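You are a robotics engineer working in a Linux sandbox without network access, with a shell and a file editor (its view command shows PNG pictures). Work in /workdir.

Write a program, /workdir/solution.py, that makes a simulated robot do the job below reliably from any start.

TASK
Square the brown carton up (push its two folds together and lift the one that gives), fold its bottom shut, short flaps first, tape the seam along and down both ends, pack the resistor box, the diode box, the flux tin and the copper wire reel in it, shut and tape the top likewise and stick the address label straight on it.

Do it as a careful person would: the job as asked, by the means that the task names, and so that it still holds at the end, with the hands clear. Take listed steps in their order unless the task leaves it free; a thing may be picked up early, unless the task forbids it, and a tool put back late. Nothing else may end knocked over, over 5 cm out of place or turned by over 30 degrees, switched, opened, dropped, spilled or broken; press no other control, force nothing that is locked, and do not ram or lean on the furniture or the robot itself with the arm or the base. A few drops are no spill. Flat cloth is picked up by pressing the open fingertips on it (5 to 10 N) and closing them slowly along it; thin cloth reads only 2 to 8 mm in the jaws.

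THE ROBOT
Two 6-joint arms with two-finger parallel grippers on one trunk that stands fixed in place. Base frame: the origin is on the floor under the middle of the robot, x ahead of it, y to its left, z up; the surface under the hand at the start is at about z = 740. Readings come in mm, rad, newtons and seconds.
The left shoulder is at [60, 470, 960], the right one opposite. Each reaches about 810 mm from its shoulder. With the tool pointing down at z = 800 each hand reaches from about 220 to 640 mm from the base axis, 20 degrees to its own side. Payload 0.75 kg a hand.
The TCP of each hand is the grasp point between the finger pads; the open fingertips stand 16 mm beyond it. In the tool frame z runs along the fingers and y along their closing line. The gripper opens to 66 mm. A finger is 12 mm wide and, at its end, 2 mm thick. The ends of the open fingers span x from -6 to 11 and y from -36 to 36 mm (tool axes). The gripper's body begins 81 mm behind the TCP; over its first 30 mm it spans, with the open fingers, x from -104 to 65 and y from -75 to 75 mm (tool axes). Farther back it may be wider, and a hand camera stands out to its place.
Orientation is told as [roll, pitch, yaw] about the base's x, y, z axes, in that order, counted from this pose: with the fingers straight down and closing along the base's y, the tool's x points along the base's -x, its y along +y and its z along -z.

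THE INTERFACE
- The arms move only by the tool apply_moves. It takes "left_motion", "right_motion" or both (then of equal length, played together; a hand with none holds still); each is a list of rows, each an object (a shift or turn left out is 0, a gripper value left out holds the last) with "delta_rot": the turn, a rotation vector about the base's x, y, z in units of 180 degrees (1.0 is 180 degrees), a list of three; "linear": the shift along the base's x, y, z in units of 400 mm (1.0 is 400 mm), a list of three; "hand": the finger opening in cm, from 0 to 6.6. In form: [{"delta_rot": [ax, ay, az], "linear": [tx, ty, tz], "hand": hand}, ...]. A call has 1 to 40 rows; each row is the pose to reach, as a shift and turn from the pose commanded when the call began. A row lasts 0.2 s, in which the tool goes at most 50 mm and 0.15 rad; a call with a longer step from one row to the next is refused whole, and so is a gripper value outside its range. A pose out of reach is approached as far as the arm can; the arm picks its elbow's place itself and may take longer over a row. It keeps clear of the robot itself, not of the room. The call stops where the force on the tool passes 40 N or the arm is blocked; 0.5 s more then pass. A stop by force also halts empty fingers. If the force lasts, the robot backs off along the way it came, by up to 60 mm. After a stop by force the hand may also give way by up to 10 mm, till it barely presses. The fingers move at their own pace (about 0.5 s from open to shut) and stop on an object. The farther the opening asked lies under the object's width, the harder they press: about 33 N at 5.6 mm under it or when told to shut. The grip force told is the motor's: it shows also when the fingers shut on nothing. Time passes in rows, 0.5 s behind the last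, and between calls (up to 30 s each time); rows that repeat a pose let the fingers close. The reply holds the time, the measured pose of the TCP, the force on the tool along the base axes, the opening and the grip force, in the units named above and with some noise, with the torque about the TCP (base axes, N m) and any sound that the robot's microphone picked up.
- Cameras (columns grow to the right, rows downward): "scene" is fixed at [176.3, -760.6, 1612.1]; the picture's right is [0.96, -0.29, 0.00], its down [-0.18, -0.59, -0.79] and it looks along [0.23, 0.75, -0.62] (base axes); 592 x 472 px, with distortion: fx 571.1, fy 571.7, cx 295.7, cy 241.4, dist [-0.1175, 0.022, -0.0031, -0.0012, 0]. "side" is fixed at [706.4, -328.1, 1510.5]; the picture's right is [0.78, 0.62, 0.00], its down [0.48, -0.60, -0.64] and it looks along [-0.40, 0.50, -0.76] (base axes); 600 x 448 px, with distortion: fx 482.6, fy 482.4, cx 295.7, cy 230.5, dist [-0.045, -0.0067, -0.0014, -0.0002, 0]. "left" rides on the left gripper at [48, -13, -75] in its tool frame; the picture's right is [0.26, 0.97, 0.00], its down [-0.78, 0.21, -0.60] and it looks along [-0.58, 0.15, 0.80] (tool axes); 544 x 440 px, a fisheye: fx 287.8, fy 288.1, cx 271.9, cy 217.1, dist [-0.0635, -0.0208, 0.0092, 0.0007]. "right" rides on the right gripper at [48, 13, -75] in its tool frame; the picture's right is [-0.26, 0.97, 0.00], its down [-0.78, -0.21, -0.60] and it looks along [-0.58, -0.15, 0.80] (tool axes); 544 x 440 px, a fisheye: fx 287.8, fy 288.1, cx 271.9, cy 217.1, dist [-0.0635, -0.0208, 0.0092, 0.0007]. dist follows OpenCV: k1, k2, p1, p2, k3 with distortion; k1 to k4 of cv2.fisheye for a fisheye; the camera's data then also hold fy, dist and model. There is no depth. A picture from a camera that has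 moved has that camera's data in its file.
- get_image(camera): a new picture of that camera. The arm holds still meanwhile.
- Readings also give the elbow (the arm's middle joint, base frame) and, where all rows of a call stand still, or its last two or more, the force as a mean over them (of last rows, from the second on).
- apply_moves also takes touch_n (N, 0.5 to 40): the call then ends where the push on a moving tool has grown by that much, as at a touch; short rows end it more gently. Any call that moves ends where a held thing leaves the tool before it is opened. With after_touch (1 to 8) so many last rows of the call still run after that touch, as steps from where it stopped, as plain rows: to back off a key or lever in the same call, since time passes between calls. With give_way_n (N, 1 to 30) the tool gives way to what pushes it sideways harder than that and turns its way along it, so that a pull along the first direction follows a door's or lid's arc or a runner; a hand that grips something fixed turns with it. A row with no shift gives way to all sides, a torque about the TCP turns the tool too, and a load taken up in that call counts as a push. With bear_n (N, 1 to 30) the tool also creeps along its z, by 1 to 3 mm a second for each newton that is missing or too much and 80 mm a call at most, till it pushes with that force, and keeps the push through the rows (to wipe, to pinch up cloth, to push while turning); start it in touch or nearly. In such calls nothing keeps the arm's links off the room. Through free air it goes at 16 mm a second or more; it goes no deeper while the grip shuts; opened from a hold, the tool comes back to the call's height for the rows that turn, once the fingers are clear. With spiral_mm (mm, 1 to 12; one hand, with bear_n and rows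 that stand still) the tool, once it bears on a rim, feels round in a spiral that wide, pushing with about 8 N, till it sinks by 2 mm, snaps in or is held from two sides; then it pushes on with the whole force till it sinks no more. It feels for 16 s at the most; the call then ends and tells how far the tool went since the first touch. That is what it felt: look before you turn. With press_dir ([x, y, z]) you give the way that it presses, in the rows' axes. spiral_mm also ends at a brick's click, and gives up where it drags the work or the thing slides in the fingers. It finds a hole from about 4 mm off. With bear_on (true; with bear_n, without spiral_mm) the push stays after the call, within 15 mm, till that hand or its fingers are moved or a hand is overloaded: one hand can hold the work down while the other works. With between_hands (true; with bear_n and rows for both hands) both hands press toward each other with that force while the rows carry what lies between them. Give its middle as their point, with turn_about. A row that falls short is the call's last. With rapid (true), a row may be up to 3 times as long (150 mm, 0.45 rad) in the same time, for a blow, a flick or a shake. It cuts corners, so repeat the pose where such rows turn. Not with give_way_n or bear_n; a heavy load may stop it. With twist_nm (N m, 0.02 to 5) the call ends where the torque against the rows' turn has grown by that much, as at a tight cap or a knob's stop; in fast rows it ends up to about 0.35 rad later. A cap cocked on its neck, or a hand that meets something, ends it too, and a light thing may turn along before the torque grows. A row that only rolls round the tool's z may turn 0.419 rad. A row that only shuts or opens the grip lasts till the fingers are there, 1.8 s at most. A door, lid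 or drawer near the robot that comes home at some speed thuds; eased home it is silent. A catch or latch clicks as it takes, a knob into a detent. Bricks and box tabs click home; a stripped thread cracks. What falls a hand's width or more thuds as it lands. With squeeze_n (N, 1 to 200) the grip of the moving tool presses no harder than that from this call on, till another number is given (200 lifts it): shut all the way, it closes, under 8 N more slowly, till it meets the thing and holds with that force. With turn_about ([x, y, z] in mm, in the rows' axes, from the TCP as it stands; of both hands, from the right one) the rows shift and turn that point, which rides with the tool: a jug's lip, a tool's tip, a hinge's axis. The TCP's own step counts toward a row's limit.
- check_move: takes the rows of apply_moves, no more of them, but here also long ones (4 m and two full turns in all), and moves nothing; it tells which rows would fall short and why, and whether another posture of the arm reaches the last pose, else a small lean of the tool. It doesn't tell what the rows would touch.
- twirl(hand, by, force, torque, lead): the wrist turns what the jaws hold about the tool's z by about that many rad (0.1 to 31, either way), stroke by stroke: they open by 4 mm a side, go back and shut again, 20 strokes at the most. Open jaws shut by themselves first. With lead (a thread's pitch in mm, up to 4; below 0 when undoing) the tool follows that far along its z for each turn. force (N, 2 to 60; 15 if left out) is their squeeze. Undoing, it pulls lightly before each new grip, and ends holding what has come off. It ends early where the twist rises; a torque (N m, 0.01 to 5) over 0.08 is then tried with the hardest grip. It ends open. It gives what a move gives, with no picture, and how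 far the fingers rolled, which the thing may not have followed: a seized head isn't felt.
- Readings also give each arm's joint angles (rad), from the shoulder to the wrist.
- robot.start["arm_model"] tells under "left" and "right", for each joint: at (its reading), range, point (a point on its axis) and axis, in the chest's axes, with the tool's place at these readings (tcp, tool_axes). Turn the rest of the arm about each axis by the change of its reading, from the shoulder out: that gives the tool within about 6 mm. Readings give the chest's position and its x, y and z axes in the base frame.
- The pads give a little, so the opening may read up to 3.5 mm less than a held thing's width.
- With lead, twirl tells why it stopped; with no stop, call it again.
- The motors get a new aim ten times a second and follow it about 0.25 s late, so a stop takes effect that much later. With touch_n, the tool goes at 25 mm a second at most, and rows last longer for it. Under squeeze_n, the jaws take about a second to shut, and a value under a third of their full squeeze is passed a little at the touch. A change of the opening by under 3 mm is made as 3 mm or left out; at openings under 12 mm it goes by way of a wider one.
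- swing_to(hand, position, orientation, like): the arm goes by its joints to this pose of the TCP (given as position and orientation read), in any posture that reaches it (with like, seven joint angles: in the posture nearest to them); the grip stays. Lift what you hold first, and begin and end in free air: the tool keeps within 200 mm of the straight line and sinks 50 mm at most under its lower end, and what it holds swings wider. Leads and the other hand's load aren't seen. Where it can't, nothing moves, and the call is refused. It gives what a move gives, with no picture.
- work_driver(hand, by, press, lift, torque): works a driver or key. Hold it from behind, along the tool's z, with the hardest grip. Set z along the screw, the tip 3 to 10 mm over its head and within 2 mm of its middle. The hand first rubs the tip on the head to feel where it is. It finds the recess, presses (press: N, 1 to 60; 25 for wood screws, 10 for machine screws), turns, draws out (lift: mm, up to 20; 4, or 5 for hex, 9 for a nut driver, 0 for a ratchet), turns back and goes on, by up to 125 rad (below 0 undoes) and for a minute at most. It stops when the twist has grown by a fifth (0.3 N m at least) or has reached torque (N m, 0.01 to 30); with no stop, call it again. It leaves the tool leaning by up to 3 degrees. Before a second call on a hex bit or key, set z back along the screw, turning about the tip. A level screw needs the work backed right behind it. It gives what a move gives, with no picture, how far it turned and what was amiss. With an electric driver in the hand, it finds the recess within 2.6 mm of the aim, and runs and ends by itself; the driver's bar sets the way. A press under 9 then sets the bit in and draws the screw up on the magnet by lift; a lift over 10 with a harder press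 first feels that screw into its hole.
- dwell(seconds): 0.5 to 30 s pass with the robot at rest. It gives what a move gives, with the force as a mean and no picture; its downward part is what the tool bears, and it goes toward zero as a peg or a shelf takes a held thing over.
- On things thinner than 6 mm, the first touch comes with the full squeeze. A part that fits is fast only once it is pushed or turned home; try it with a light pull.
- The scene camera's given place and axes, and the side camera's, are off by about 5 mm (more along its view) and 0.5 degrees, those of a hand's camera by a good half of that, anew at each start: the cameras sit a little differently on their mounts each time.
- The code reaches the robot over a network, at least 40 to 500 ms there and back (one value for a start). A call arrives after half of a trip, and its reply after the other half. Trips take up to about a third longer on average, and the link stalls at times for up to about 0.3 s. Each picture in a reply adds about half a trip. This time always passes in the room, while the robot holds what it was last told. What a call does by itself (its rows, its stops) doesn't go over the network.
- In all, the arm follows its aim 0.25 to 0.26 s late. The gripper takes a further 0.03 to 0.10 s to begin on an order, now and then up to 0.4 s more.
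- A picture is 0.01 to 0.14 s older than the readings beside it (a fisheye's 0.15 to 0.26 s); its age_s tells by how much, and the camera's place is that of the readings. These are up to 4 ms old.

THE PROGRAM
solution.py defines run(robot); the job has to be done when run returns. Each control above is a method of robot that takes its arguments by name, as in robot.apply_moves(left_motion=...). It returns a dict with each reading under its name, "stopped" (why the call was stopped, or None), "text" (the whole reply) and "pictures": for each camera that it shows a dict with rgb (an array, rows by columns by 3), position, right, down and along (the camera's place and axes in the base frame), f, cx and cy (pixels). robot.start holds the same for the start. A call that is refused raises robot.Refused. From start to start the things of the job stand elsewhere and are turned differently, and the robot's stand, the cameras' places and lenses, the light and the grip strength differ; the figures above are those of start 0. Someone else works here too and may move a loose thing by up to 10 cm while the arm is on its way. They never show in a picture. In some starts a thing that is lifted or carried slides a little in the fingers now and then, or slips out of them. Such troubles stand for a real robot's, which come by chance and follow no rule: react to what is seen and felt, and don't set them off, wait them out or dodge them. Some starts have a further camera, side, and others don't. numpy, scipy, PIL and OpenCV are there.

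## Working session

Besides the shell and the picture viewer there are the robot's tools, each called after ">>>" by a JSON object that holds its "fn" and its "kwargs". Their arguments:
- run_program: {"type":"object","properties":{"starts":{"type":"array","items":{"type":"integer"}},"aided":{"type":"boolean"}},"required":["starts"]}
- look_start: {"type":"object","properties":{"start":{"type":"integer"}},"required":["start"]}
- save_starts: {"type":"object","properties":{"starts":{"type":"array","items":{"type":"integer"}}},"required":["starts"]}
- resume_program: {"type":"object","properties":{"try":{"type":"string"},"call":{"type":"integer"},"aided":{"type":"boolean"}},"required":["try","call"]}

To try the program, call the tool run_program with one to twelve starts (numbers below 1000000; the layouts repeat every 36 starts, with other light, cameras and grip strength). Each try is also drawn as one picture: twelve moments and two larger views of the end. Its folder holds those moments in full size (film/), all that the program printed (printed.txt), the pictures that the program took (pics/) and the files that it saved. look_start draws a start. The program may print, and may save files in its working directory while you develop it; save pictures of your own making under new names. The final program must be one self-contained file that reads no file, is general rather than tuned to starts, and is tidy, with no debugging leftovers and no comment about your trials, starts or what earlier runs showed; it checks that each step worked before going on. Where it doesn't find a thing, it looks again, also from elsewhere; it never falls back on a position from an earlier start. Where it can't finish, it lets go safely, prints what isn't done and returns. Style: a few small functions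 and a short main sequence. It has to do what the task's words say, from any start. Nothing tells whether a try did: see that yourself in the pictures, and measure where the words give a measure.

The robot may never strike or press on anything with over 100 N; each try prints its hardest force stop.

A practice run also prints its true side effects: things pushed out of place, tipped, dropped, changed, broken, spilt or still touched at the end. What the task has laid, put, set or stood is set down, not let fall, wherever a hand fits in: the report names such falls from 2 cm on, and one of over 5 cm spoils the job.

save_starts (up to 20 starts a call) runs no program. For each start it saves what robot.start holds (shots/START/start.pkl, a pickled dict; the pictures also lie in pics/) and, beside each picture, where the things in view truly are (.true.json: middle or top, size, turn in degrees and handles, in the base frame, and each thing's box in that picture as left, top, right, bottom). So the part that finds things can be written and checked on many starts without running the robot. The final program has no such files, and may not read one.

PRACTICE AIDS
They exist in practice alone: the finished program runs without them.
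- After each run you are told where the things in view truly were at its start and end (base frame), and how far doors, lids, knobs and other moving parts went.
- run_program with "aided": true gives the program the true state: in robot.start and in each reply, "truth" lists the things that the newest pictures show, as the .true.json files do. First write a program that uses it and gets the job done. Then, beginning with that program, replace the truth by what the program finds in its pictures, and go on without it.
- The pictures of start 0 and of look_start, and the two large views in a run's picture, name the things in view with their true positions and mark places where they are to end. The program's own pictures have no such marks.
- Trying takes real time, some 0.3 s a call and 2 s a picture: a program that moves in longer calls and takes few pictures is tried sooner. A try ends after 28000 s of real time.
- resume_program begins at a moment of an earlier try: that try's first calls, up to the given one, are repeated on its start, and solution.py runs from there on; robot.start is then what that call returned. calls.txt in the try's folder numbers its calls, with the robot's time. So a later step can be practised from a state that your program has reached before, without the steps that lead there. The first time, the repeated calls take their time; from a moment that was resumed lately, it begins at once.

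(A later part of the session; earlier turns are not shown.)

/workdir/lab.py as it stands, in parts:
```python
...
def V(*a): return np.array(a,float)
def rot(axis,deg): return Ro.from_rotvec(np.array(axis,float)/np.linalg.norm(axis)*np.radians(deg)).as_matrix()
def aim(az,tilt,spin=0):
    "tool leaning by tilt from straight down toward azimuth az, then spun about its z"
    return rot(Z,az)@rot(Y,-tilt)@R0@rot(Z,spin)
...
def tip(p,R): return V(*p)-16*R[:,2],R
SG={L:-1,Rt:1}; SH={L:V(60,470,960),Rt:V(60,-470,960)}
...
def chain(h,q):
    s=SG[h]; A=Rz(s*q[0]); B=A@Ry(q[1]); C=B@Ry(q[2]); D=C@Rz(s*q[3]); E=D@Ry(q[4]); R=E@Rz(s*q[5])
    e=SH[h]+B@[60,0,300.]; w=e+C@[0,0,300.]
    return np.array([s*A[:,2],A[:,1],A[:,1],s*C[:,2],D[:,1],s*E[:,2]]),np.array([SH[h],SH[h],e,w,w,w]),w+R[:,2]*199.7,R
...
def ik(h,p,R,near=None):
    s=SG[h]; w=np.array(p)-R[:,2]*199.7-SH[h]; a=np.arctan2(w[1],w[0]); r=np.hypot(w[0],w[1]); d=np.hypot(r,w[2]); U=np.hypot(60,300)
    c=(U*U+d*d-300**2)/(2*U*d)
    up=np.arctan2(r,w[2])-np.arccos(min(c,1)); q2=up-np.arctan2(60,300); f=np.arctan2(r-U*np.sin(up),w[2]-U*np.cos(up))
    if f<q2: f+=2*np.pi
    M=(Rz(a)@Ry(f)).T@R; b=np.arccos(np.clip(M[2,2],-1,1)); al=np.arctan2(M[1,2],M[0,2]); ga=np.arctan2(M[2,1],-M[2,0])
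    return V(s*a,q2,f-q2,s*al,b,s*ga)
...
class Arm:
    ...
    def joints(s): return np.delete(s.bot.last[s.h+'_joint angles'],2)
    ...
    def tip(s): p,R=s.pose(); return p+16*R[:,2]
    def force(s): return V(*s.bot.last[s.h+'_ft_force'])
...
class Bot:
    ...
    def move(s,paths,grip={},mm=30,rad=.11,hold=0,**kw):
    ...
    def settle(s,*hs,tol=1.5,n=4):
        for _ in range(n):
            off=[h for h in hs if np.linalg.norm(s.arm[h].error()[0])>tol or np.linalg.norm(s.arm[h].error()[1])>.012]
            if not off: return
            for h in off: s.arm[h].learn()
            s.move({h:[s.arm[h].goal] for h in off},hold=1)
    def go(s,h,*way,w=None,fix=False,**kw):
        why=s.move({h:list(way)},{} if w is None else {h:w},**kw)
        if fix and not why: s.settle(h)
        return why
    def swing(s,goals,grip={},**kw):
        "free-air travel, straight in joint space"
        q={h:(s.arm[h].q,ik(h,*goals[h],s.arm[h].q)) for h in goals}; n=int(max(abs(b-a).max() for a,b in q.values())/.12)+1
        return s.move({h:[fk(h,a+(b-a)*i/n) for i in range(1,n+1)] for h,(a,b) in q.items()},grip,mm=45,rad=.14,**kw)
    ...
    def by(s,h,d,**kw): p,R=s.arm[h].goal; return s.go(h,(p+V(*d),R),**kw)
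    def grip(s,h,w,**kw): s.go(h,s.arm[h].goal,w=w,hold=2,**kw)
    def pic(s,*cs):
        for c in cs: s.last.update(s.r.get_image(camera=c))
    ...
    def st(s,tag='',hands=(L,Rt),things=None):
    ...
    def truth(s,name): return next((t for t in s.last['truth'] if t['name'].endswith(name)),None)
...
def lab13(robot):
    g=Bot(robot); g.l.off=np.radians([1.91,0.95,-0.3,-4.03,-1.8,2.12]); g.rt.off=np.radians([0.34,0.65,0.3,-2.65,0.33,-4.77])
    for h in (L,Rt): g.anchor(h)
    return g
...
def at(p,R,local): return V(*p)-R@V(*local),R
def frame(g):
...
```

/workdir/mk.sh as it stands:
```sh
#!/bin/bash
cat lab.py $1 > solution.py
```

```bash
cd /workdir; head -12 runs/031_start13/printed.txt; cat > an9.py <<'E'
from lab import *
# hand hull points (tool frame)
def hull(h,w):
    s=-1 if h==L else 1
    P=[(x,y,z) for x in(-40,25) for y in(-77,77) for z in(-78,-105)]+[(x,13*s+y,z) for x in(45,65) for y in(-15,15) for z in(-75,-95)]+[(x,y,z) for x in(-120,-65) for y in(-22,22) for z in(-95,-140)]
    P+=[(x,y*(w/2+26),-55) for x in(-28,28) for y in(-1,1)]
    return np.array(P,float)
if __name__=='__main__':
  for cone,a0 in ((45,-45),(35,-45),(45,-55)):
   for h in (L,Rt):
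    for spin in (0,90,180,-90):
        o=[];lo=1e9;near=-1e9
        for phi in range(0,91,15):
            t=np.radians(phi); c=V(380-20*phi/90,215,740+79*np.cos(t)+126*np.sin(t)+(15 if 0<phi<90 else 0))
            p,R=at(c-SG[h]*114*Y,rot(Y,a0+phi)@aim(SG[h]*90,90-cone,spin),(0,0,16)); q=ik(h,p,R); o.append(q)
            H=p+hull(h,50)@R.T; lo=min(lo,H[:,2].min()); near=max(near,((H-c)[:,1]*SG[h]).max()+114)
        o=np.array(o); print(cone,a0,h,spin,'min',o.min(0),'max',o.max(0),'low %.0f into wall %.0f'%(lo,near))
E
python3 an9.py
```

```text
[380.5 216.  818.5] [[ 0.99  0.11 -0.  ]
 [-0.11  0.99 -0.  ]
 [-0.    0.    1.  ]]
UNREACH left [393.32 392.4  945.5 ] [-0.29 -0.03  2.4   1.32  1.06  3.08]
[-0.19  0.38  2.49  1.83  1.01  2.45] [ 1.16  0.73  1.62 -2.24  0.37  1.61]
pinch t78 |l 395,330,818 e-1,-1,0 F3,11,-2 w50 |r 368,104,818 e1,-2,0 F-4,-15,3 w50 | [carton 390,223,759 y-92.0 t9] lw76@394,329,819 rw76@385,108,853
p0 t80 |l 393,327,835 e1,3,-1 F3,5,-4 w50 |r 368,108,843 e1,-5,-9 F2,1,-3 w50 | [carton 390,225,772 y-93.0 t16] lw68@394,326,818 rw68@384,111,878
   axis [-1.0, 0.05, 0.0]
UNREACH right [360.11  91.36 862.  ] [ 1.12  0.68  1.53 -1.66  0.14  0.98]
UNREACH left [383.89 341.47 872.49] [-0.07  0.15  2.42  1.4   0.87 -3.09]
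UNREACH right [360.42  91.12 872.49] [ 1.1   0.65  1.51 -0.78  0.1   0.14]
STOP left hand out of reach, approached as far as the arm can: row 3 (row 3: joint 6 at its end (1 is at the shoulder); short by 5.0 mm and 0.035 rad)
45 -45 left 0 min [-0.05  0.05  1.86  0.77  0.81 -3.12] max [-0.03  0.52  2.61  2.03  1.57  2.37] low 799 into wall 6
45 -45 left 90 min [-0.05  0.05  1.86  0.77  0.81  0.8 ] max [-0.03  0.52  2.61  2.03  1.57  3.11] low 779 into wall -12
45 -45 left 180 min [-0.05  0.05  1.86  0.77  0.81 -0.77] max [-0.03  0.52  2.61  2.03  1.57  1.54] low 792 into wall -18
45 -45 left -90 min [-0.05  0.05  1.86  0.77  0.81 -2.34] max [-0.03  0.52  2.61  2.03  1.57 -0.03] low 809 into wall -12
45 -45 right 0 min [ 0.8   0.65  0.73 -2.64  0.09 -1.23] max [1.1  1.09 1.56 1.09 1.29 1.77] low 799 into wall 6
45 -45 right 90 min [ 0.8   0.65  0.73 -2.64  0.09 -2.94] max [1.1  1.09 1.56 1.09 1.29 0.83] low 809 into wall -12
45 -45 right 180 min [ 0.8   0.65  0.73 -2.64  0.09 -1.37] max [1.1  1.09 1.56 1.09 1.29 2.4 ] low 792 into wall -18
45 -45 right -90 min [ 0.8   0.65  0.73 -2.64  0.09 -2.8 ] max [1.1  1.09 1.56 1.09 1.29 0.2 ] low 779 into wall -12
35 -45 left 0 min [-0.15  0.15  1.94  0.89  1.02 -2.72] max [-0.09  0.53  2.52  1.8   1.55  3.06] low 788 into wall -22
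35 -45 left 90 min [-0.15  0.15  1.94  0.89  1.02  0.86] max [-0.09  0.53  2.52  1.8   1.55  3.01] low 766 into wall -29
35 -45 left 180 min [-0.15  0.15  1.94  0.89  1.02 -0.71] max [-0.09  0.53  2.52  1.8   1.55  1.44] low 779 into wall -37
35 -45 left -90 min [-0.15  0.15  1.94  0.89  1.02 -2.28] max [-0.09  0.53  2.52  1.8   1.55 -0.13] low 795 into wall -29
35 -45 right 0 min [ 0.79  0.65  1.04  1.14  0.25 -2.9 ] max [1.04 0.97 1.61 2.98 1.11 2.38] low 788 into wall -22
35 -45 right 90 min [ 0.79  0.65  1.04  1.14  0.25 -2.33] max [1.04 0.97 1.61 2.98 1.11 0.58] low 795 into wall -29
35 -45 right 180 min [ 0.79  0.65  1.04  1.14  0.25 -0.76] max [1.04 0.97 1.61 2.98 1.11 2.15] low 779 into wall -37
35 -45 right -90 min [ 0.79  0.65  1.04  1.14  0.25 -3.08] max [1.04 0.97 1.61 2.98 1.11 2.8 ] low 766 into wall -29
45 -55 left 0 min [-0.06  0.01  1.95  0.78  0.84 -2.82] max [-0.03  0.44  2.66  2.18  1.45  2.79] low 784 into wall 6
45 -55 left 90 min [-0.06  0.01  1.95  0.78  0.84  0.5 ] max [-0.03  0.44  2.66  2.18  1.45  2.99] low 757 into wall -12
45 -55 left 180 min [-0.06  0.01  1.95  0.78  0.84 -1.07] max [-0.03  0.44  2.66  2.18  1.45  1.42] low 778 into wall -18
45 -55 left -90 min [-0.06  0.01  1.95  0.78  0.84 -2.64] max [-0.03  0.44  2.66  2.18  1.45 -0.15] low 802 into wall -12
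45 -55 right 0 min [ 0.82  0.62  0.88 -2.59  0.1  -1.15] max [1.13 0.98 1.59 1.01 1.16 1.63] low 784 into wall 6
45 -55 right 90 min [ 0.82  0.62  0.88 -2.59  0.1  -3.08] max [1.13 0.98 1.59 1.01 1.16 3.04] low 802 into wall -12
45 -55 right 180 min [ 0.82  0.62  0.88 -2.59  0.1  -1.67] max [1.13 0.98 1.59 1.01 1.16 2.28] low 778 into wall -18
45 -55 right -90 min [ 0.82  0.62  0.88 -2.59  0.1  -2.72] max [1.13 0.98 1.59 1.01 1.16 0.06] low 757 into wall -12
```

```bash
cd /workdir; ls runs/031_start13/film; cat runs/031_start13/calls.txt | sed -n 44,62p | tr '\n' ';'; cat mont.py; cat up.py
```

```text
00_0s.png
01_12s.png
02_19s.png
03_30s.png
04_40s.png
05_46s.png
06_58s.png
07_64s.png
08_78s.png
09_90s.png
10_95s.png
11_106s.png
44 63.5 s apply_moves;45 63.7 s get_image;46 64.7 s swing_to;47 65.6 s swing_to;48 72.7 s apply_moves;49 74.4 s apply_moves;50 75.4 s apply_moves;51 76.6 s apply_moves;52 78.5 s apply_moves;53 79.7 s apply_moves;54 81.3 s apply_moves;55 82.2 s swing_to;56 83.1 s swing_to;57 84.5 s apply_moves;58 85.4 s swing_to;59 86.3 s swing_to;60 87.2 s apply_moves;61 88.0 s swing_to;62 89.0 s swing_to;import sys,cv2,numpy as np
# mont.py out cols scale files...
out,cols,s=sys.argv[1],int(sys.argv[2]),float(sys.argv[3])
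ims=[]
for f in sys.argv[4:]:
    im=cv2.imread(f); im=cv2.resize(im,None,fx=s,fy=s,interpolation=cv2.INTER_CUBIC if s>1 else cv2.INTER_AREA)
    cv2.putText(im,f.split('/')[-1][:-4],(4,14),0,0.5,(0,255,255),1); ims.append(im)
H=max(i.shape[0] for i in ims);W=max(i.shape[1] for i in ims)
rows=(len(ims)+cols-1)//cols
M=np.zeros((H*rows,W*cols,3),np.uint8)
for k,i in enumerate(ims): M[k//cols*H:k//cols*H+i.shape[0],k%cols*W:k%cols*W+i.shape[1]]=i
cv2.imwrite(out,M)
import sys,cv2
# up.py in out scale [x0 y0 x1 y1]
im=cv2.imread(sys.argv[1]); s=float(sys.argv[3])
if len(sys.argv)>4:
    x0,y0,x1,y1=map(int,sys.argv[4:8]); im=im[y0:y1,x0:x1]
cv2.imwrite(sys.argv[2],cv2.resize(im,None,fx=s,fy=s,interpolation=cv2.INTER_CUBIC))
```

View /workdir/runs/031_start13/film.png

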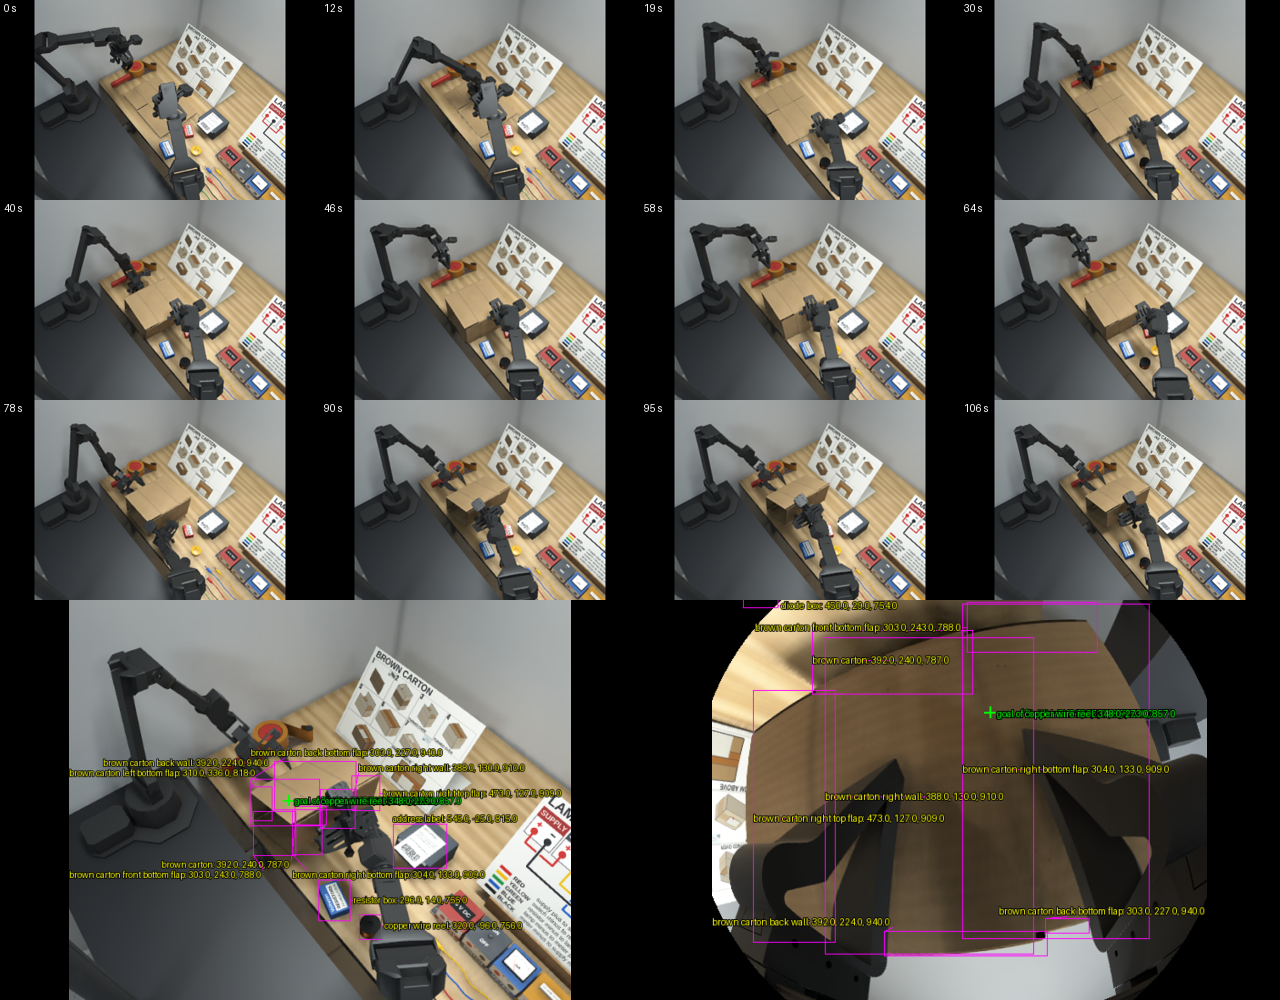

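```bash
cd /workdir; cat > e11.py <<'E'
def standup(g,c,A,to,N=5):
    a,u=A[:,0],A[:,1]; yaw=np.degrees(np.arctan2(-u[0],u[1])); T={L:aim(-90,50,-90),Rt:aim(97,50,90)}
    def poses(c,yaw,gap):
        W=rot(Z,yaw); return {h:[at(c-SG[h]*(114+gap)*W[:,1],W@T[h],(3,2*SG[h],16))] for h in T}
    def squeeze(n,yaw):
        for h in T: g.arm[h].push=SG[h]*n*rot(Z,yaw)[:,1]
    p=c-36*a
    P=poses(p+100*Z,yaw,50); g.swing({h:P[h][0] for h in P},{L:0,Rt:0})
    g.move(poses(p,yaw,15)); g.settle(L,Rt); print(g.l.joints(),g.rt.joints()); g.st('near')
    g.move(poses(p,yaw,3),mm=6,hold=1); g.st('close')
    squeeze(N,yaw); g.move(poses(p,yaw,-1),mm=4,hold=1); g.st('pinch')
    for phi in (0,15,30,45,60,75,90):
        t=np.radians(phi); f=phi/90; q=p*(1-f)+V(*to[:2],0)*f; q[2]=740+79*np.cos(t)+162*np.sin(t)+10
        squeeze(N,yaw*(1-f)); g.move(poses(q,yaw*(1-f),-1),mm=15); g.st('p%d'%phi); print('   axis',g.truth('wall')['axis'])
    q[2]-=14; g.move(poses(q,0,-1),mm=5,hold=1); g.st('set')
    squeeze(0,0); g.move(poses(q,0,25),mm=8); g.move(poses(q+60*Z,0,60)); g.st('off')
def run(robot):
    g=lab13(robot); c,A=frame(g)
    standup(g,c,A,(360,215)); g.pic('side'); print(frame(g))
E
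./mk.sh e11.py
```

```text
(no output)
```

>>> {"fn": "resume_program", "kwargs": {"try": "030_start13", "call": 45, "aided": true}}

```text
start 13: the program ran to its end; ended at 88 s after 21 calls; force stops 0; side effects: none; picture: runs/032_start13/film.png
truly, at the start (base frame, mm): resistor box middle [296.0, 14.0, 755.0], turned 74.0 degrees; brown carton inside top [395.0, 345.0, 818.0], turned -90.0 degrees; diode box middle [450.0, 29.0, 754.0], turned 63.0 degrees; flux tin middle [406.0, -80.0, 753.0], turned -90.0 degrees; copper wire reel middle [320.0, -96.0, 756.0], turned -90.0 degrees; address label middle [545.0, -25.0, 815.0], turned -90.0 degrees; brown carton left bottom flap middle [355.0, 380.0, 748.0], turned to 0.0 degrees (shut 90.0, open 0.0); brown carton front bottom flap middle [351.0, 345.0, 742.0], turned to 0.0 degrees (shut 90.0, open 0.0); brown carton left wall middle [440.0, 380.0, 748.0], turned to 2.0 degrees (shut 90.0, open 0.0); brown carton back bottom flap middle [351.0, 195.0, 751.0], turned to 0.0 degrees (shut 90.0, open 0.0); brown carton right bottom flap middle [355.0, 160.0, 744.0], turned to -0.0 degrees (shut 90.0, open 0.0); red tape gun middle [443.0, 550.0, 769.0], turned 0.0 degrees; brown carton left top flap middle [525.0, 380.0, 748.0], turned to 0.0 degrees (shut 90.0, open 0.0); black banana plug middle [329.0, -191.0, 746.0], turned 90.0 degrees; brown carton front top flap middle [529.0, 345.0, 742.0], turned to 0.0 degrees (shut 90.0, open 0.0); brown carton back wall middle [440.0, 195.0, 751.0], turned to 178.0 degrees (shut 90.0, open 0.0)
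truly, at the end (base frame, mm): brown carton middle [380.0, 250.0, 742.0], turned -95.0 degrees; resistor box middle [296.0, 14.0, 755.0], turned 74.0 degrees; diode box middle [450.0, 29.0, 754.0], turned 63.0 degrees; flux tin middle [406.0, -80.0, 753.0], turned -90.0 degrees; copper wire reel middle [320.0, -96.0, 756.0], turned -90.0 degrees; address label middle [545.0, -25.0, 815.0], turned -90.0 degrees; brown carton left wall middle [389.0, 343.0, 817.0], turned to 75.6 degrees (shut 90.0, open 0.0); brown carton left bottom flap middle [304.0, 351.0, 817.0], turned to 0.0 degrees (shut 90.0, open 0.0); brown carton right wall middle [368.0, 120.0, 816.0], turned to 75.6 degrees (shut 90.0, open 0.0); brown carton right top flap middle [453.0, 112.0, 816.0], turned to -0.0 degrees (shut 90.0, open 0.0); brown carton back wall middle [377.0, 213.0, 891.0], turned to 104.4 degrees (shut 90.0, open 0.0); brown carton right bottom flap middle [284.0, 128.0, 816.0], turned to -0.0 degrees (shut 90.0, open 0.0); brown carton left top flap middle [473.0, 335.0, 817.0], turned to 0.0 degrees (shut 90.0, open 0.0); brown carton back bottom flap middle [288.0, 221.0, 891.0], turned to 0.0 degrees (shut 90.0, open 0.0); brown carton back top flap middle [465.0, 205.0, 891.0], turned to 0.0 degrees (shut 90.0, open 0.0); red tape gun middle [443.0, 550.0, 769.0], turned 0.0 degrees
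truly, parts that move: brown carton left bottom flap turns from 90 (shut) to 0 (open) degrees: 0 at the start, 0 to 0 on the way, 0 at the end; brown carton front bottom flap turns from 90 (shut) to 0 (open) degrees: 0 at the start, 0 to 0.5 on the way, 0.5 at the end; brown carton left wall turns from 90 (shut) to 0 (open) degrees: 2 at the start, 2 to 85.1 on the way, 75.6 at the end; brown carton back bottom flap turns from 90 (shut) to 0 (open) degrees: 0 at the start, 0 to 0 on the way, 0 at the end; brown carton right bottom flap turns from 90 (shut) to 0 (open) degrees: -0 at the start, -0 to -0 on the way, -0 at the end; brown carton left top flap turns from 90 (shut) to 0 (open) degrees: 0 at the start, 0 to 0 on the way, 0 at the end; brown carton front top flap turns from 90 (shut) to 0 (open) degrees: 0 at the start, 0 to 0 on the way, 0 at the end; brown carton back wall turns from 90 (shut) to 0 (open) degrees: 178 at the start, 94.9 to 178 on the way, 104.4 at the end
[-0.17  0.38  2.21  1.06  1.13 -1.02] [ 0.96  0.72  1.5   1.36  0.47 -0.06]
near t73 |l 363,350,818 e-1,-1,-1 F-1,-1,-4 w0 |r 333,91,821 e0,0,-4 F-1,-2,-2 w0 | [carton 381,222,742 y-96.0 t0] lw85@393,327,819 rw85@368,105,818
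close t75 |l 361,338,819 e0,-1,-2 F5,2,-3 w0 |r 335,103,818 e0,0,-1 F-4,-6,2 w0 | [carton 381,223,742 y-96.0 t0] lw85@393,328,819 rw85@369,105,818
pinch t76 |l 361,335,819 e-1,-2,-2 F3,11,-2 w0 |r 336,106,819 e-1,0,-2 F-5,-17,4 w0 | [carton 381,226,742 y-96.0 t0] lw84@391,331,819 rw84@370,108,818
p0 t77 |l 360,332,829 e0,1,-2 F4,4,-2 w0 |r 335,107,829 e0,-1,-1 F-2,-4,-4 w0 | [carton 381,243,749 y-95.0 t4] lw69@389,333,816 rw69@368,110,829
   axis [-1.0, 0.1, 0.0]
p15 t78 |l 357,329,869 e4,4,-2 F0,0,-3 w0 |r 337,110,871 e3,-4,-4 F0,-1,-3 w0 | [carton 381,247,760 y-95.0 t10] lw65@389,338,817 rw65@369,119,852
   axis [-1.0, 0.09, 0.0]
p30 t79 |l 360,328,901 e1,4,-3 F-1,0,-4 w0 |r 340,110,903 e4,-6,-5 F-1,-1,-3 w0 | [carton 380,250,742 y-95.0 t0] lw76@389,344,817 rw76@368,121,816
   axis [-1.0, 0.09, 0.0]
p45 t80 |l 361,327,922 e1,5,-3 F1,0,-4 w0 |r 345,109,925 e4,-5,-6 F-2,-1,-3 w0 | [carton 380,250,742 y-95.0 t0] lw75@389,343,817 rw75@368,120,816
   axis [-1.0, 0.09, 0.0]
p60 t81 |l 361,326,931 e1,4,-3 F1,-1,-3 w0 |r 349,107,934 e5,-4,-5 F-3,-2,-3 w0 | [carton 380,250,742 y-95.0 t0] lw75@389,343,817 rw75@368,120,816
   axis [-1.0, 0.09, 0.0]
p75 t82 |l 361,326,929 e1,4,-3 F6,0,-1 w0 |r 354,107,930 e5,-5,-5 F-5,-7,0 w0 | [carton 380,250,742 y-95.0 t0] lw75@389,343,817 rw75@368,120,816
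   axis [-1.0, 0.09, 0.0]
p90 t83 |l 360,325,913 e2,4,-2 F1,0,2 w0 |r 358,107,916 e5,-6,-5 F-6,-7,0 w0 | [carton 380,250,742 y-95.0 t0] lw75@389,343,817 rw75@368,120,816
   axis [-1.0, 0.09, 0.0]
set t85 |l 360,325,898 e3,4,-2 F0,0,1 w0 |r 357,107,902 e6,-6,-5 F1,1,3 w0 | [carton 380,250,742 y-95.0 t0] lw75@389,343,817 rw75@368,120,816
off t88 |l 363,391,957 e0,-1,-1 F1,0,-3 w0 |r 365,41,960 e-2,0,-3 F4,6,0 w0 | [carton 380,250,742 y-95.0 t0] lw75@389,343,817 rw75@368,120,816
(array([378.5, 231.5, 816.5]), array([[ 1.  ,  0.09, -0.  ],
       [-0.09,  1.  , -0.  ],
       [-0.  ,  0.  ,  1.  ]]))
```

```bash
cd /workdir; cat > e12.py <<'E'
def run(robot):
    g=lab13(robot); g.go(Rt,tip((330,-60,950),aim(60,30,90))); sg=1
    for name,R,w in (('straight',aim(-30,0,0),0),('t10s90',aim(-90,10,-90),0),('t30s90',aim(-90,30,-90),0),('t10s0',aim(-60,10,0),0),('t30s0',aim(-60,30,0),0),('t45s0',aim(-60,45,0),0),('t25s180',aim(-100,25,180),0),('open',aim(-30,0,0),40)):
        c,A=frame(g); p=V(c[0]-10*sg,c[1],893)
        g.swing({L:tip(p+50*Z,R)},{L:w}); g.go(L,tip(p+15*Z,R),fix=True); g.l.push=V(0,0,-8); g.go(L,tip(p,R),mm=5,hold=1); a=g.l.tip(); F=g.l.force()
        c0=frame(g)[0]; g.go(L,tip(p+25*sg*X,R),mm=5,hold=1); print(name,a.round(),F.round(),g.l.force().round(),'tip',(g.l.tip()-a).round(),'carton',(frame(g)[0]-c0).round(),g.truth('wall')['now'])
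        g.l.push=V(0,0,0); g.by(L,(0,0,50)); sg=-sg
E
./mk.sh e12.py
```

```text
(no output)
```

>>> {"fn": "resume_program", "kwargs": {"try": "030_start13", "call": 45, "aided": true}}

```text
start 13: the program ran to its end; ended at 140 s after 47 calls; force stops 0; side effects: none; picture: runs/033_start13/film.png
truly, at the start (base frame, mm): resistor box middle [296.0, 14.0, 755.0], turned 74.0 degrees; brown carton inside top [395.0, 345.0, 818.0], turned -90.0 degrees; diode box middle [450.0, 29.0, 754.0], turned 63.0 degrees; flux tin middle [406.0, -80.0, 753.0], turned -90.0 degrees; copper wire reel middle [320.0, -96.0, 756.0], turned -90.0 degrees; address label middle [545.0, -25.0, 815.0], turned -90.0 degrees; brown carton left bottom flap middle [355.0, 380.0, 748.0], turned to 0.0 degrees (shut 90.0, open 0.0); brown carton front bottom flap middle [351.0, 345.0, 742.0], turned to 0.0 degrees (shut 90.0, open 0.0); brown carton left wall middle [440.0, 380.0, 748.0], turned to 2.0 degrees (shut 90.0, open 0.0); brown carton back bottom flap middle [351.0, 195.0, 751.0], turned to 0.0 degrees (shut 90.0, open 0.0); brown carton right bottom flap middle [355.0, 160.0, 744.0], turned to -0.0 degrees (shut 90.0, open 0.0); red tape gun middle [443.0, 550.0, 769.0], turned 0.0 degrees; brown carton left top flap middle [525.0, 380.0, 748.0], turned to 0.0 degrees (shut 90.0, open 0.0); black banana plug middle [329.0, -191.0, 746.0], turned 90.0 degrees; brown carton front top flap middle [529.0, 345.0, 742.0], turned to 0.0 degrees (shut 90.0, open 0.0); brown carton back wall middle [440.0, 195.0, 751.0], turned to 178.0 degrees (shut 90.0, open 0.0)
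truly, at the end (base frame, mm): brown carton middle [413.0, 265.0, 742.0], turned -97.0 degrees; resistor box middle [296.0, 14.0, 755.0], turned 74.0 degrees; diode box middle [450.0, 29.0, 754.0], turned 63.0 degrees; flux tin middle [406.0, -80.0, 753.0], turned -90.0 degrees; copper wire reel middle [320.0, -96.0, 756.0], turned -90.0 degrees; address label middle [545.0, -25.0, 815.0], turned -90.0 degrees; brown carton back wall middle [405.0, 199.0, 880.0], turned to 116.3 degrees (shut 90.0, open 0.0); brown carton back bottom flap middle [317.0, 210.0, 880.0], turned to 0.0 degrees (shut 90.0, open 0.0); brown carton back top flap middle [493.0, 188.0, 880.0], turned to 0.0 degrees (shut 90.0, open 0.0); brown carton left wall middle [423.0, 343.0, 812.0], turned to 63.7 degrees (shut 90.0, open 0.0); brown carton right wall middle [396.0, 121.0, 810.0], turned to 63.7 degrees (shut 90.0, open 0.0); brown carton left bottom flap middle [339.0, 353.0, 812.0], turned to 0.0 degrees (shut 90.0, open 0.0); brown carton right bottom flap middle [311.0, 132.0, 810.0], turned to -0.0 degrees (shut 90.0, open 0.0); brown carton left top flap middle [507.0, 333.0, 812.0], turned to 0.0 degrees (shut 90.0, open 0.0); brown carton right top flap middle [480.0, 111.0, 810.0], turned to -0.0 degrees (shut 90.0, open 0.0); brown carton front bottom flap middle [325.0, 276.0, 742.0], turned to 0.6 degrees (shut 90.0, open 0.0)
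truly, parts that move: brown carton left bottom flap turns from 90 (shut) to 0 (open) degrees: 0 at the start, 0 to 0 on the way, 0 at the end; brown carton front bottom flap turns from 90 (shut) to 0 (open) degrees: 0 at the start, 0 to 0.7 on the way, 0.6 at the end; brown carton left wall turns from 90 (shut) to 0 (open) degrees: 2 at the start, 2 to 85.1 on the way, 63.7 at the end; brown carton back bottom flap turns from 90 (shut) to 0 (open) degrees: 0 at the start, 0 to 0 on the way, 0 at the end; brown carton right bottom flap turns from 90 (shut) to 0 (open) degrees: -0 at the start, -0 to -0 on the way, -0 at the end; brown carton left top flap turns from 90 (shut) to 0 (open) degrees: 0 at the start, 0 to 0 on the way, 0 at the end; brown carton front top flap turns from 90 (shut) to 0 (open) degrees: 0 at the start, 0 to 0.3 on the way, 0.3 at the end; brown carton back wall turns from 90 (shut) to 0 (open) degrees: 178 at the start, 94.9 to 178 on the way, 116.3 at the end
straight [367. 214. 892.] [ 0. -3. 16.] [-8.  3.  6.] tip [25.  1. -1.] carton [26.  4.  0.] 98.7
t10s90 [412. 219. 890.] [-1. -2. 12.] [ 7. -3.  3.] tip [-23.   1.  -2.] carton [-22.   7.  -1.] 104.8
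t30s90 [372. 225. 888.] [-0. -2.  7.] [-5.  1. -0.] tip [25.  2. -2.] carton [23.  4. -1.] 108.5
t10s0 [413. 229. 886.] [-0. -0.  6.] [ 6. -3. -0.] tip [-23.   2.  -1.] carton [-6.  1. -0.] 110.7
t30s0 [388. 230. 887.] [-0. -1.  6.] [-4.  1. -0.] tip [24.  0. -3.] carton [10.  3. -2.] 114.6
t45s0 [420. 233. 886.] [ 0. -0.  4.] [ 5. -1. -1.] tip [-25.   0.  -1.] carton [-4.  2. -1.] 116.3
t25s180 [397. 235. 883.] [1. 0. 2.] [-6.  1.  0.] tip [24.  0. -0.] carton [0. 0. 0.] 116.3
open [417. 234. 885.] [ 2. -0.  2.] [ 6. -3. -1.] tip [-24.   0.   2.] carton [0. 0. 0.] 116.3
```

```bash
cd /workdir
cat > an10.py <<'E'
from an9 import *
for az in (0,-20,-35):
  for s in (1,-1):
    o=[]
    for phi in range(0,111,10):
        t=np.radians(min(phi,90)); c=V(380-20*min(phi,90)/90,215,740+79*np.cos(t)+126*np.sin(t)+10); W=rot(Y,phi)
        R=W@rot(Z,az)@np.array([s*Y,s*Z,X]).T
        p,R=tip(c+rot(Y,min(phi,90))@V(-80,0,77),R); o.append(ik(L,p,R))
    o=np.array(o); print(az,s,o[0],o[5],o[-1],'min',o.min(0),'max',o.max(0))
    R=rot(Z,az)@np.array([s*Y,s*Z,X]).T; p,R=tip(V(380-126-25,215,896),R); q=ik(L,p,R); print('   pre',q,chain(L,q)[1][2:4].round().tolist())
E
python3 an10.py
```

```text
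0 1 [ 1.48  0.48  2.45 -1.66  1.55  1.35] [ 0.96 -0.11  2.   -0.71  0.95 -0.28] [ 0.51  0.6   1.03  0.17  1.82 -1.04] min [ 0.51 -0.15  1.03 -1.66  0.94 -1.04] max [1.48 0.6  2.46 0.17 1.82 1.35]
   pre [ 1.75  0.52  2.43 -1.39  1.61  1.38] [[24.0, 272.0, 1190.0], [13.0, 215.0, 896.0]]
0 -1 [ 1.48  0.48  2.45 -1.66  1.55 -1.79] [ 0.96 -0.11  2.   -0.71  0.95  2.87] [0.51 0.6  1.03 0.17 1.82 2.1 ] min [ 0.51 -0.15  1.03 -1.66  0.94 -3.08] max [1.48 0.6  2.46 0.17 1.82 2.87]
   pre [ 1.75  0.52  2.43 -1.39  1.61 -1.76] [[24.0, 272.0, 1190.0], [13.0, 215.0, 896.0]]
-20 1 [ 1.37  0.44  2.69 -2.12  1.57  1.56] [ 0.77 -0.27  2.19 -0.37  0.5  -0.67] [ 0.39  0.46  1.3   0.45  1.57 -1.17] min [ 0.39 -0.32  1.3  -2.12  0.43 -1.24] max [1.37 0.46 2.7  0.45 1.57 1.56]
   pre [ 1.75  0.49  2.68 -1.74  1.58  1.61] [[24.0, 278.0, 1196.0], [26.0, 289.0, 896.0]]
-20 -1 [ 1.37  0.44  2.69 -2.12  1.57 -1.58] [ 0.77 -0.27  2.19 -0.37  0.5   2.48] [0.39 0.46 1.3  0.45 1.57 1.98] min [ 0.39 -0.32  1.3  -2.12  0.43 -2.54] max [1.37 0.46 2.7  0.45 1.57 3.08]
   pre [ 1.75  0.49  2.68 -1.74  1.58 -1.54] [[24.0, 278.0, 1196.0], [26.0, 289.0, 896.0]]
-35 1 [ 1.12  0.45  2.82 -2.63  1.69  1.64] [ 0.57 -0.31  2.29  0.62  0.34 -1.73] [ 0.29  0.4   1.49  0.69  1.43 -1.33] min [ 0.29 -0.37  1.49 -2.73  0.07 -2.02] max [1.12 0.45 2.83 0.87 1.69 1.64]
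   pre [ 1.63  0.54  2.85 -2.11  1.7   1.78] [[48.0, 265.0, 1187.0], [52.0, 339.0, 896.0]]
-35 -1 [ 1.12  0.45  2.82 -2.63  1.69 -1.51] [ 0.57 -0.31  2.29  0.62  0.34  1.41] [0.29 0.4  1.49 0.69 1.43 1.81] min [ 0.29 -0.37  1.49 -2.73  0.07 -1.64] max [1.12 0.45 2.83 0.87 1.69 1.81]
   pre [ 1.63  0.54  2.85 -2.11  1.7  -1.36] [[48.0, 265.0, 1187.0], [52.0, 339.0, 896.0]]
```

```bash
cd /workdir; cat > e13.py <<'E'
def standup(g,c,A,to,over=15):
    u=A[:,1]; yaw=np.degrees(np.arctan2(-u[0],u[1])); T=np.array([Y,Z,X]).T; W=rot(Z,yaw)
    P=lambda d,dz=0:tip(c+W@V(d,-6,77+dz),W@T)
    g.go(Rt,tip((330,-80,950),aim(60,30,90)))
    g.swing({L:tip((280,300,1050),aim(-20,45,-90))},{L:40}); g.swing({L:P(-160,60)}); g.go(L,P(-150),fix=True); g.st('pre',(L,))
    g.go(L,P(-78),mm=12,fix=True); g.st('in',(L,)); g.grip(L,0); g.st('grip',(L,))
    for phi in (0,15,30,45,60,75,90):
        t=np.radians(phi); f=phi/90; q=c*(1-f)+V(*to[:2],0)*f; q[2]=740+79*np.cos(t)+126*np.sin(t)+15; W=rot(Z,yaw*(1-f))@rot(Y,phi)
        R=W@rot(Y,over*f)@T; pose=tip(q+W@V(-51,-6,77)-27*R[:,2],R)
        g.go(L,pose,mm=15); g.st('p%d'%phi,(L,)); print('   axis',g.truth('wall')['axis'])
    R=W@T; g.go(L,tip(q+W@V(-51,-6,77)-27*R[:,2]-16*Z,R),mm=5,rad=.05,hold=1); g.st('set',(L,)); g.grip(L,30); g.by(L,(0,0,90)); g.st('off',(L,))
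def run(robot):
    g=lab13(robot); c,A=frame(g)
    standup(g,c,A,(360,215)); g.pic('side'); print(frame(g))
E
./mk.sh e13.py
```

```text
(no output)
```

>>> {"fn": "resume_program", "kwargs": {"try": "030_start13", "call": 45, "aided": true}}

```text
start 13: the program crashed; ended at 101 s after 24 calls; force stops 0; side effects: none; picture: runs/034_start13/film.png
truly, at the start (base frame, mm): resistor box middle [296.0, 14.0, 755.0], turned 74.0 degrees; brown carton inside top [395.0, 345.0, 818.0], turned -90.0 degrees; diode box middle [450.0, 29.0, 754.0], turned 63.0 degrees; flux tin middle [406.0, -80.0, 753.0], turned -90.0 degrees; copper wire reel middle [320.0, -96.0, 756.0], turned -90.0 degrees; address label middle [545.0, -25.0, 815.0], turned -90.0 degrees; brown carton left bottom flap middle [355.0, 380.0, 748.0], turned to 0.0 degrees (shut 90.0, open 0.0); brown carton front bottom flap middle [351.0, 345.0, 742.0], turned to 0.0 degrees (shut 90.0, open 0.0); brown carton left wall middle [440.0, 380.0, 748.0], turned to 2.0 degrees (shut 90.0, open 0.0); brown carton back bottom flap middle [351.0, 195.0, 751.0], turned to 0.0 degrees (shut 90.0, open 0.0); brown carton right bottom flap middle [355.0, 160.0, 744.0], turned to -0.0 degrees (shut 90.0, open 0.0); red tape gun middle [443.0, 550.0, 769.0], turned 0.0 degrees; brown carton left top flap middle [525.0, 380.0, 748.0], turned to 0.0 degrees (shut 90.0, open 0.0); black banana plug middle [329.0, -191.0, 746.0], turned 90.0 degrees; brown carton front top flap middle [529.0, 345.0, 742.0], turned to 0.0 degrees (shut 90.0, open 0.0); brown carton back wall middle [440.0, 195.0, 751.0], turned to 178.0 degrees (shut 90.0, open 0.0)
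truly, at the end (base frame, mm): brown carton middle [384.0, 222.0, 742.0], turned -97.0 degrees; resistor box middle [296.0, 14.0, 755.0], turned 74.0 degrees; diode box middle [450.0, 29.0, 754.0], turned 63.0 degrees; flux tin middle [406.0, -80.0, 753.0], turned -90.0 degrees; copper wire reel middle [320.0, -96.0, 756.0], turned -90.0 degrees; address label middle [545.0, -25.0, 815.0], turned -90.0 degrees; brown carton back top flap middle [471.0, 197.0, 895.0], turned to 0.0 degrees (shut 90.0, open 0.0); brown carton back wall middle [382.0, 207.0, 895.0], turned to 95.9 degrees (shut 90.0, open 0.0); brown carton back bottom flap middle [294.0, 217.0, 894.0], turned to 1.1 degrees (shut 90.0, open 0.0); brown carton right wall middle [370.0, 104.0, 818.0], turned to 84.1 degrees (shut 90.0, open 0.0); black banana plug middle [329.0, -191.0, 746.0], turned 90.0 degrees; brown carton right bottom flap middle [286.0, 113.0, 818.0], turned to -0.0 degrees (shut 90.0, open 0.0); blue banana plug middle [391.0, -188.0, 746.0], turned 90.0 degrees; green banana plug middle [298.0, -224.0, 746.0], turned 90.0 degrees; brown carton right top flap middle [455.0, 94.0, 818.0], turned to -0.0 degrees (shut 90.0, open 0.0); red banana plug middle [360.0, -226.0, 746.0], turned 90.0 degrees
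truly, parts that move: brown carton left bottom flap turns from 90 (shut) to 0 (open) degrees: 0 at the start, 0 to 0 on the way, 0 at the end; brown carton front bottom flap turns from 90 (shut) to 0 (open) degrees: 0 at the start, 0 to 0.5 on the way, 0.5 at the end; brown carton left wall turns from 90 (shut) to 0 (open) degrees: 2 at the start, 2 to 85.1 on the way, 84.1 at the end; brown carton back bottom flap turns from 90 (shut) to 0 (open) degrees: 0 at the start, 0 to 1.1 on the way, 1.1 at the end; brown carton right bottom flap turns from 90 (shut) to 0 (open) degrees: -0 at the start, -0 to -0 on the way, -0 at the end; brown carton left top flap turns from 90 (shut) to 0 (open) degrees: 0 at the start, 0 to 0 on the way, 0 at the end; brown carton front top flap turns from 90 (shut) to 0 (open) degrees: 0 at the start, 0 to 0.1 on the way, 0.1 at the end; brown carton back wall turns from 90 (shut) to 0 (open) degrees: 178 at the start, 94.9 to 178 on the way, 95.9 at the end
asured one
STOP left hand out of reach, approached as far as the arm can: row 3 (row 3: the arm would meet the robot's body; short by 11.0 mm and 0.0 rad)
pre t82 |l 229,228,907 e0,0,1 F0,-1,-2 w40 | [carton 381,222,742 y-96.0 t0] lw85@393,327,819 rw85@368,105,818
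STOP left hand out of reach, approached as far as the arm can: row 2 (row 2: the arm would meet the robot's body; short by 13.0 mm and 0.0 rad)
in t84 |l 237,227,907 e0,0,0 F-1,-2,-2 w40 | [carton 381,222,742 y-96.0 t0] lw85@393,327,819 rw85@368,105,818
grip t86 |l 237,227,908 e0,0,-1 F-1,-1,-1 w0 | [carton 381,222,742 y-96.0 t0] lw85@393,327,819 rw85@368,105,818
p0 t87 |l 302,220,911 e0,-1,0 F0,2,-4 w0 | [carton 384,222,742 y-97.0 t0] bb1 lw84@396,326,819 rw84@370,104,818
   axis [-0.99, 0.11, 0.0]
p15 t89 |l 322,216,959 e0,-1,1 F0,1,-4 w0 | [carton 384,222,742 y-97.0 t0] bb1 lw84@396,326,818 rw84@370,104,818
   axis [-0.99, 0.12, 0.0]
p30 t90 |l 345,212,993 e1,0,2 F0,0,-4 w0 | [carton 384,222,742 y-97.0 t0] bb1 lw84@396,326,818 rw84@370,104,818
   axis [-0.99, 0.12, 0.0]
p45 t91 |l 372,209,1013 e0,0,-1 F-3,3,-2 w0 | [carton 384,222,742 y-97.0 t0] bb1 lw84@396,326,818 rw84@370,104,818
   axis [-0.99, 0.12, 0.0]
p60 t93 |l 398,208,1011 e0,0,0 F-4,4,-2 w0 | [carton 384,222,742 y-97.0 t0] bb1 lw84@396,326,818 rw84@370,104,818
   axis [-0.99, 0.12, 0.0]
p75 t94 |l 423,208,994 e1,0,-1 F-5,4,-3 w0 | [carton 384,222,742 y-97.0 t0] bb1 lw84@396,326,818 rw84@370,104,818
   axis [-0.99, 0.12, 0.0]
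p90 t95 |l 443,210,959 e1,-1,-1 F-8,3,-3 w0 | [carton 384,222,742 y-97.0 t0] bb1 lw84@396,326,818 rw84@370,104,818
   axis [-0.99, 0.12, 0.0]
set t97 |l 437,209,943 e0,0,0 F6,-4,0 w0 | [carton 384,222,742 y-97.0 t0] bb1 lw84@396,326,818 rw84@370,104,818
off t100 |l 436,209,1035 e1,0,-2 F-5,4,-3 w30 | [carton 384,222,742 y-97.0 t0] bb1 rw84@370,104,818
Traceback (most recent call last):
  File "solution.py", line 184, in run
    standup(g,c,A,(360,215)); g.pic('side'); print(frame(g))
                                                   ~~~~~^^^
  File "solution.py", line 169, in frame
    l,r=seen['brown carton left wall'],seen['brown carton right wall']; u=V(*l['centre'])-V(*r['centre']); u/=np.linalg.norm(u); a=-V(*l['axis'])
        ~~~~^^^^^^^^^^^^^^^^^^^^^^^^^^
KeyError: 'brown carton left wall'
```

```bash
cd /workdir
cat > e13.py <<'E'
def standup(g,c,A,to,pitch=15,over=15):
    u=A[:,1]; yaw=np.degrees(np.arctan2(-u[0],u[1])); T=np.array([Y,Z,X]).T; W=rot(Z,yaw)
    P=lambda d,dz=0:tip(c+W@V(d,-6,84+dz),W@rot(Y,pitch)@T)
    g.go(Rt,tip((330,-80,950),aim(60,30,90)))
    g.swing({L:tip((280,300,1050),aim(-20,45,-90))},{L:60}); g.swing({L:P(-160,60)}); g.go(L,P(-150),fix=True); g.st('pre',(L,))
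    g.go(L,P(-78),mm=12,fix=True); g.st('in',(L,)); g.grip(L,0); g.st('grip',(L,))
    for phi in (0,15,30,45,60,75,90):
        t=np.radians(phi); f=phi/90; q=c*(1-f)+V(*to[:2],0)*f; q[2]=740+79*np.cos(t)+126*np.sin(t)+15; W=rot(Z,yaw*(1-f))@rot(Y,phi)
        R=W@rot(Y,pitch+(over-pitch)*f)@T; pose=tip(q+W@V(-51,-6,77)-27*R[:,2],R)
        g.go(L,pose,mm=15); g.st('p%d'%phi,(L,)); print('   axis',g.truth('wall')['axis'])
    R=W@T; g.go(L,tip(q+W@V(-51,-6,77)-27*R[:,2]-16*Z,R),mm=5,rad=.05,hold=1); g.st('set',(L,)); g.grip(L,30); g.by(L,(0,0,90)); g.st('off',(L,))
def run(robot):
    g=lab13(robot); c,A=frame(g)
    standup(g,c,A,(360,215)); g.pic('side')
E
./mk.sh e13.py
```

```text
(no output)
```

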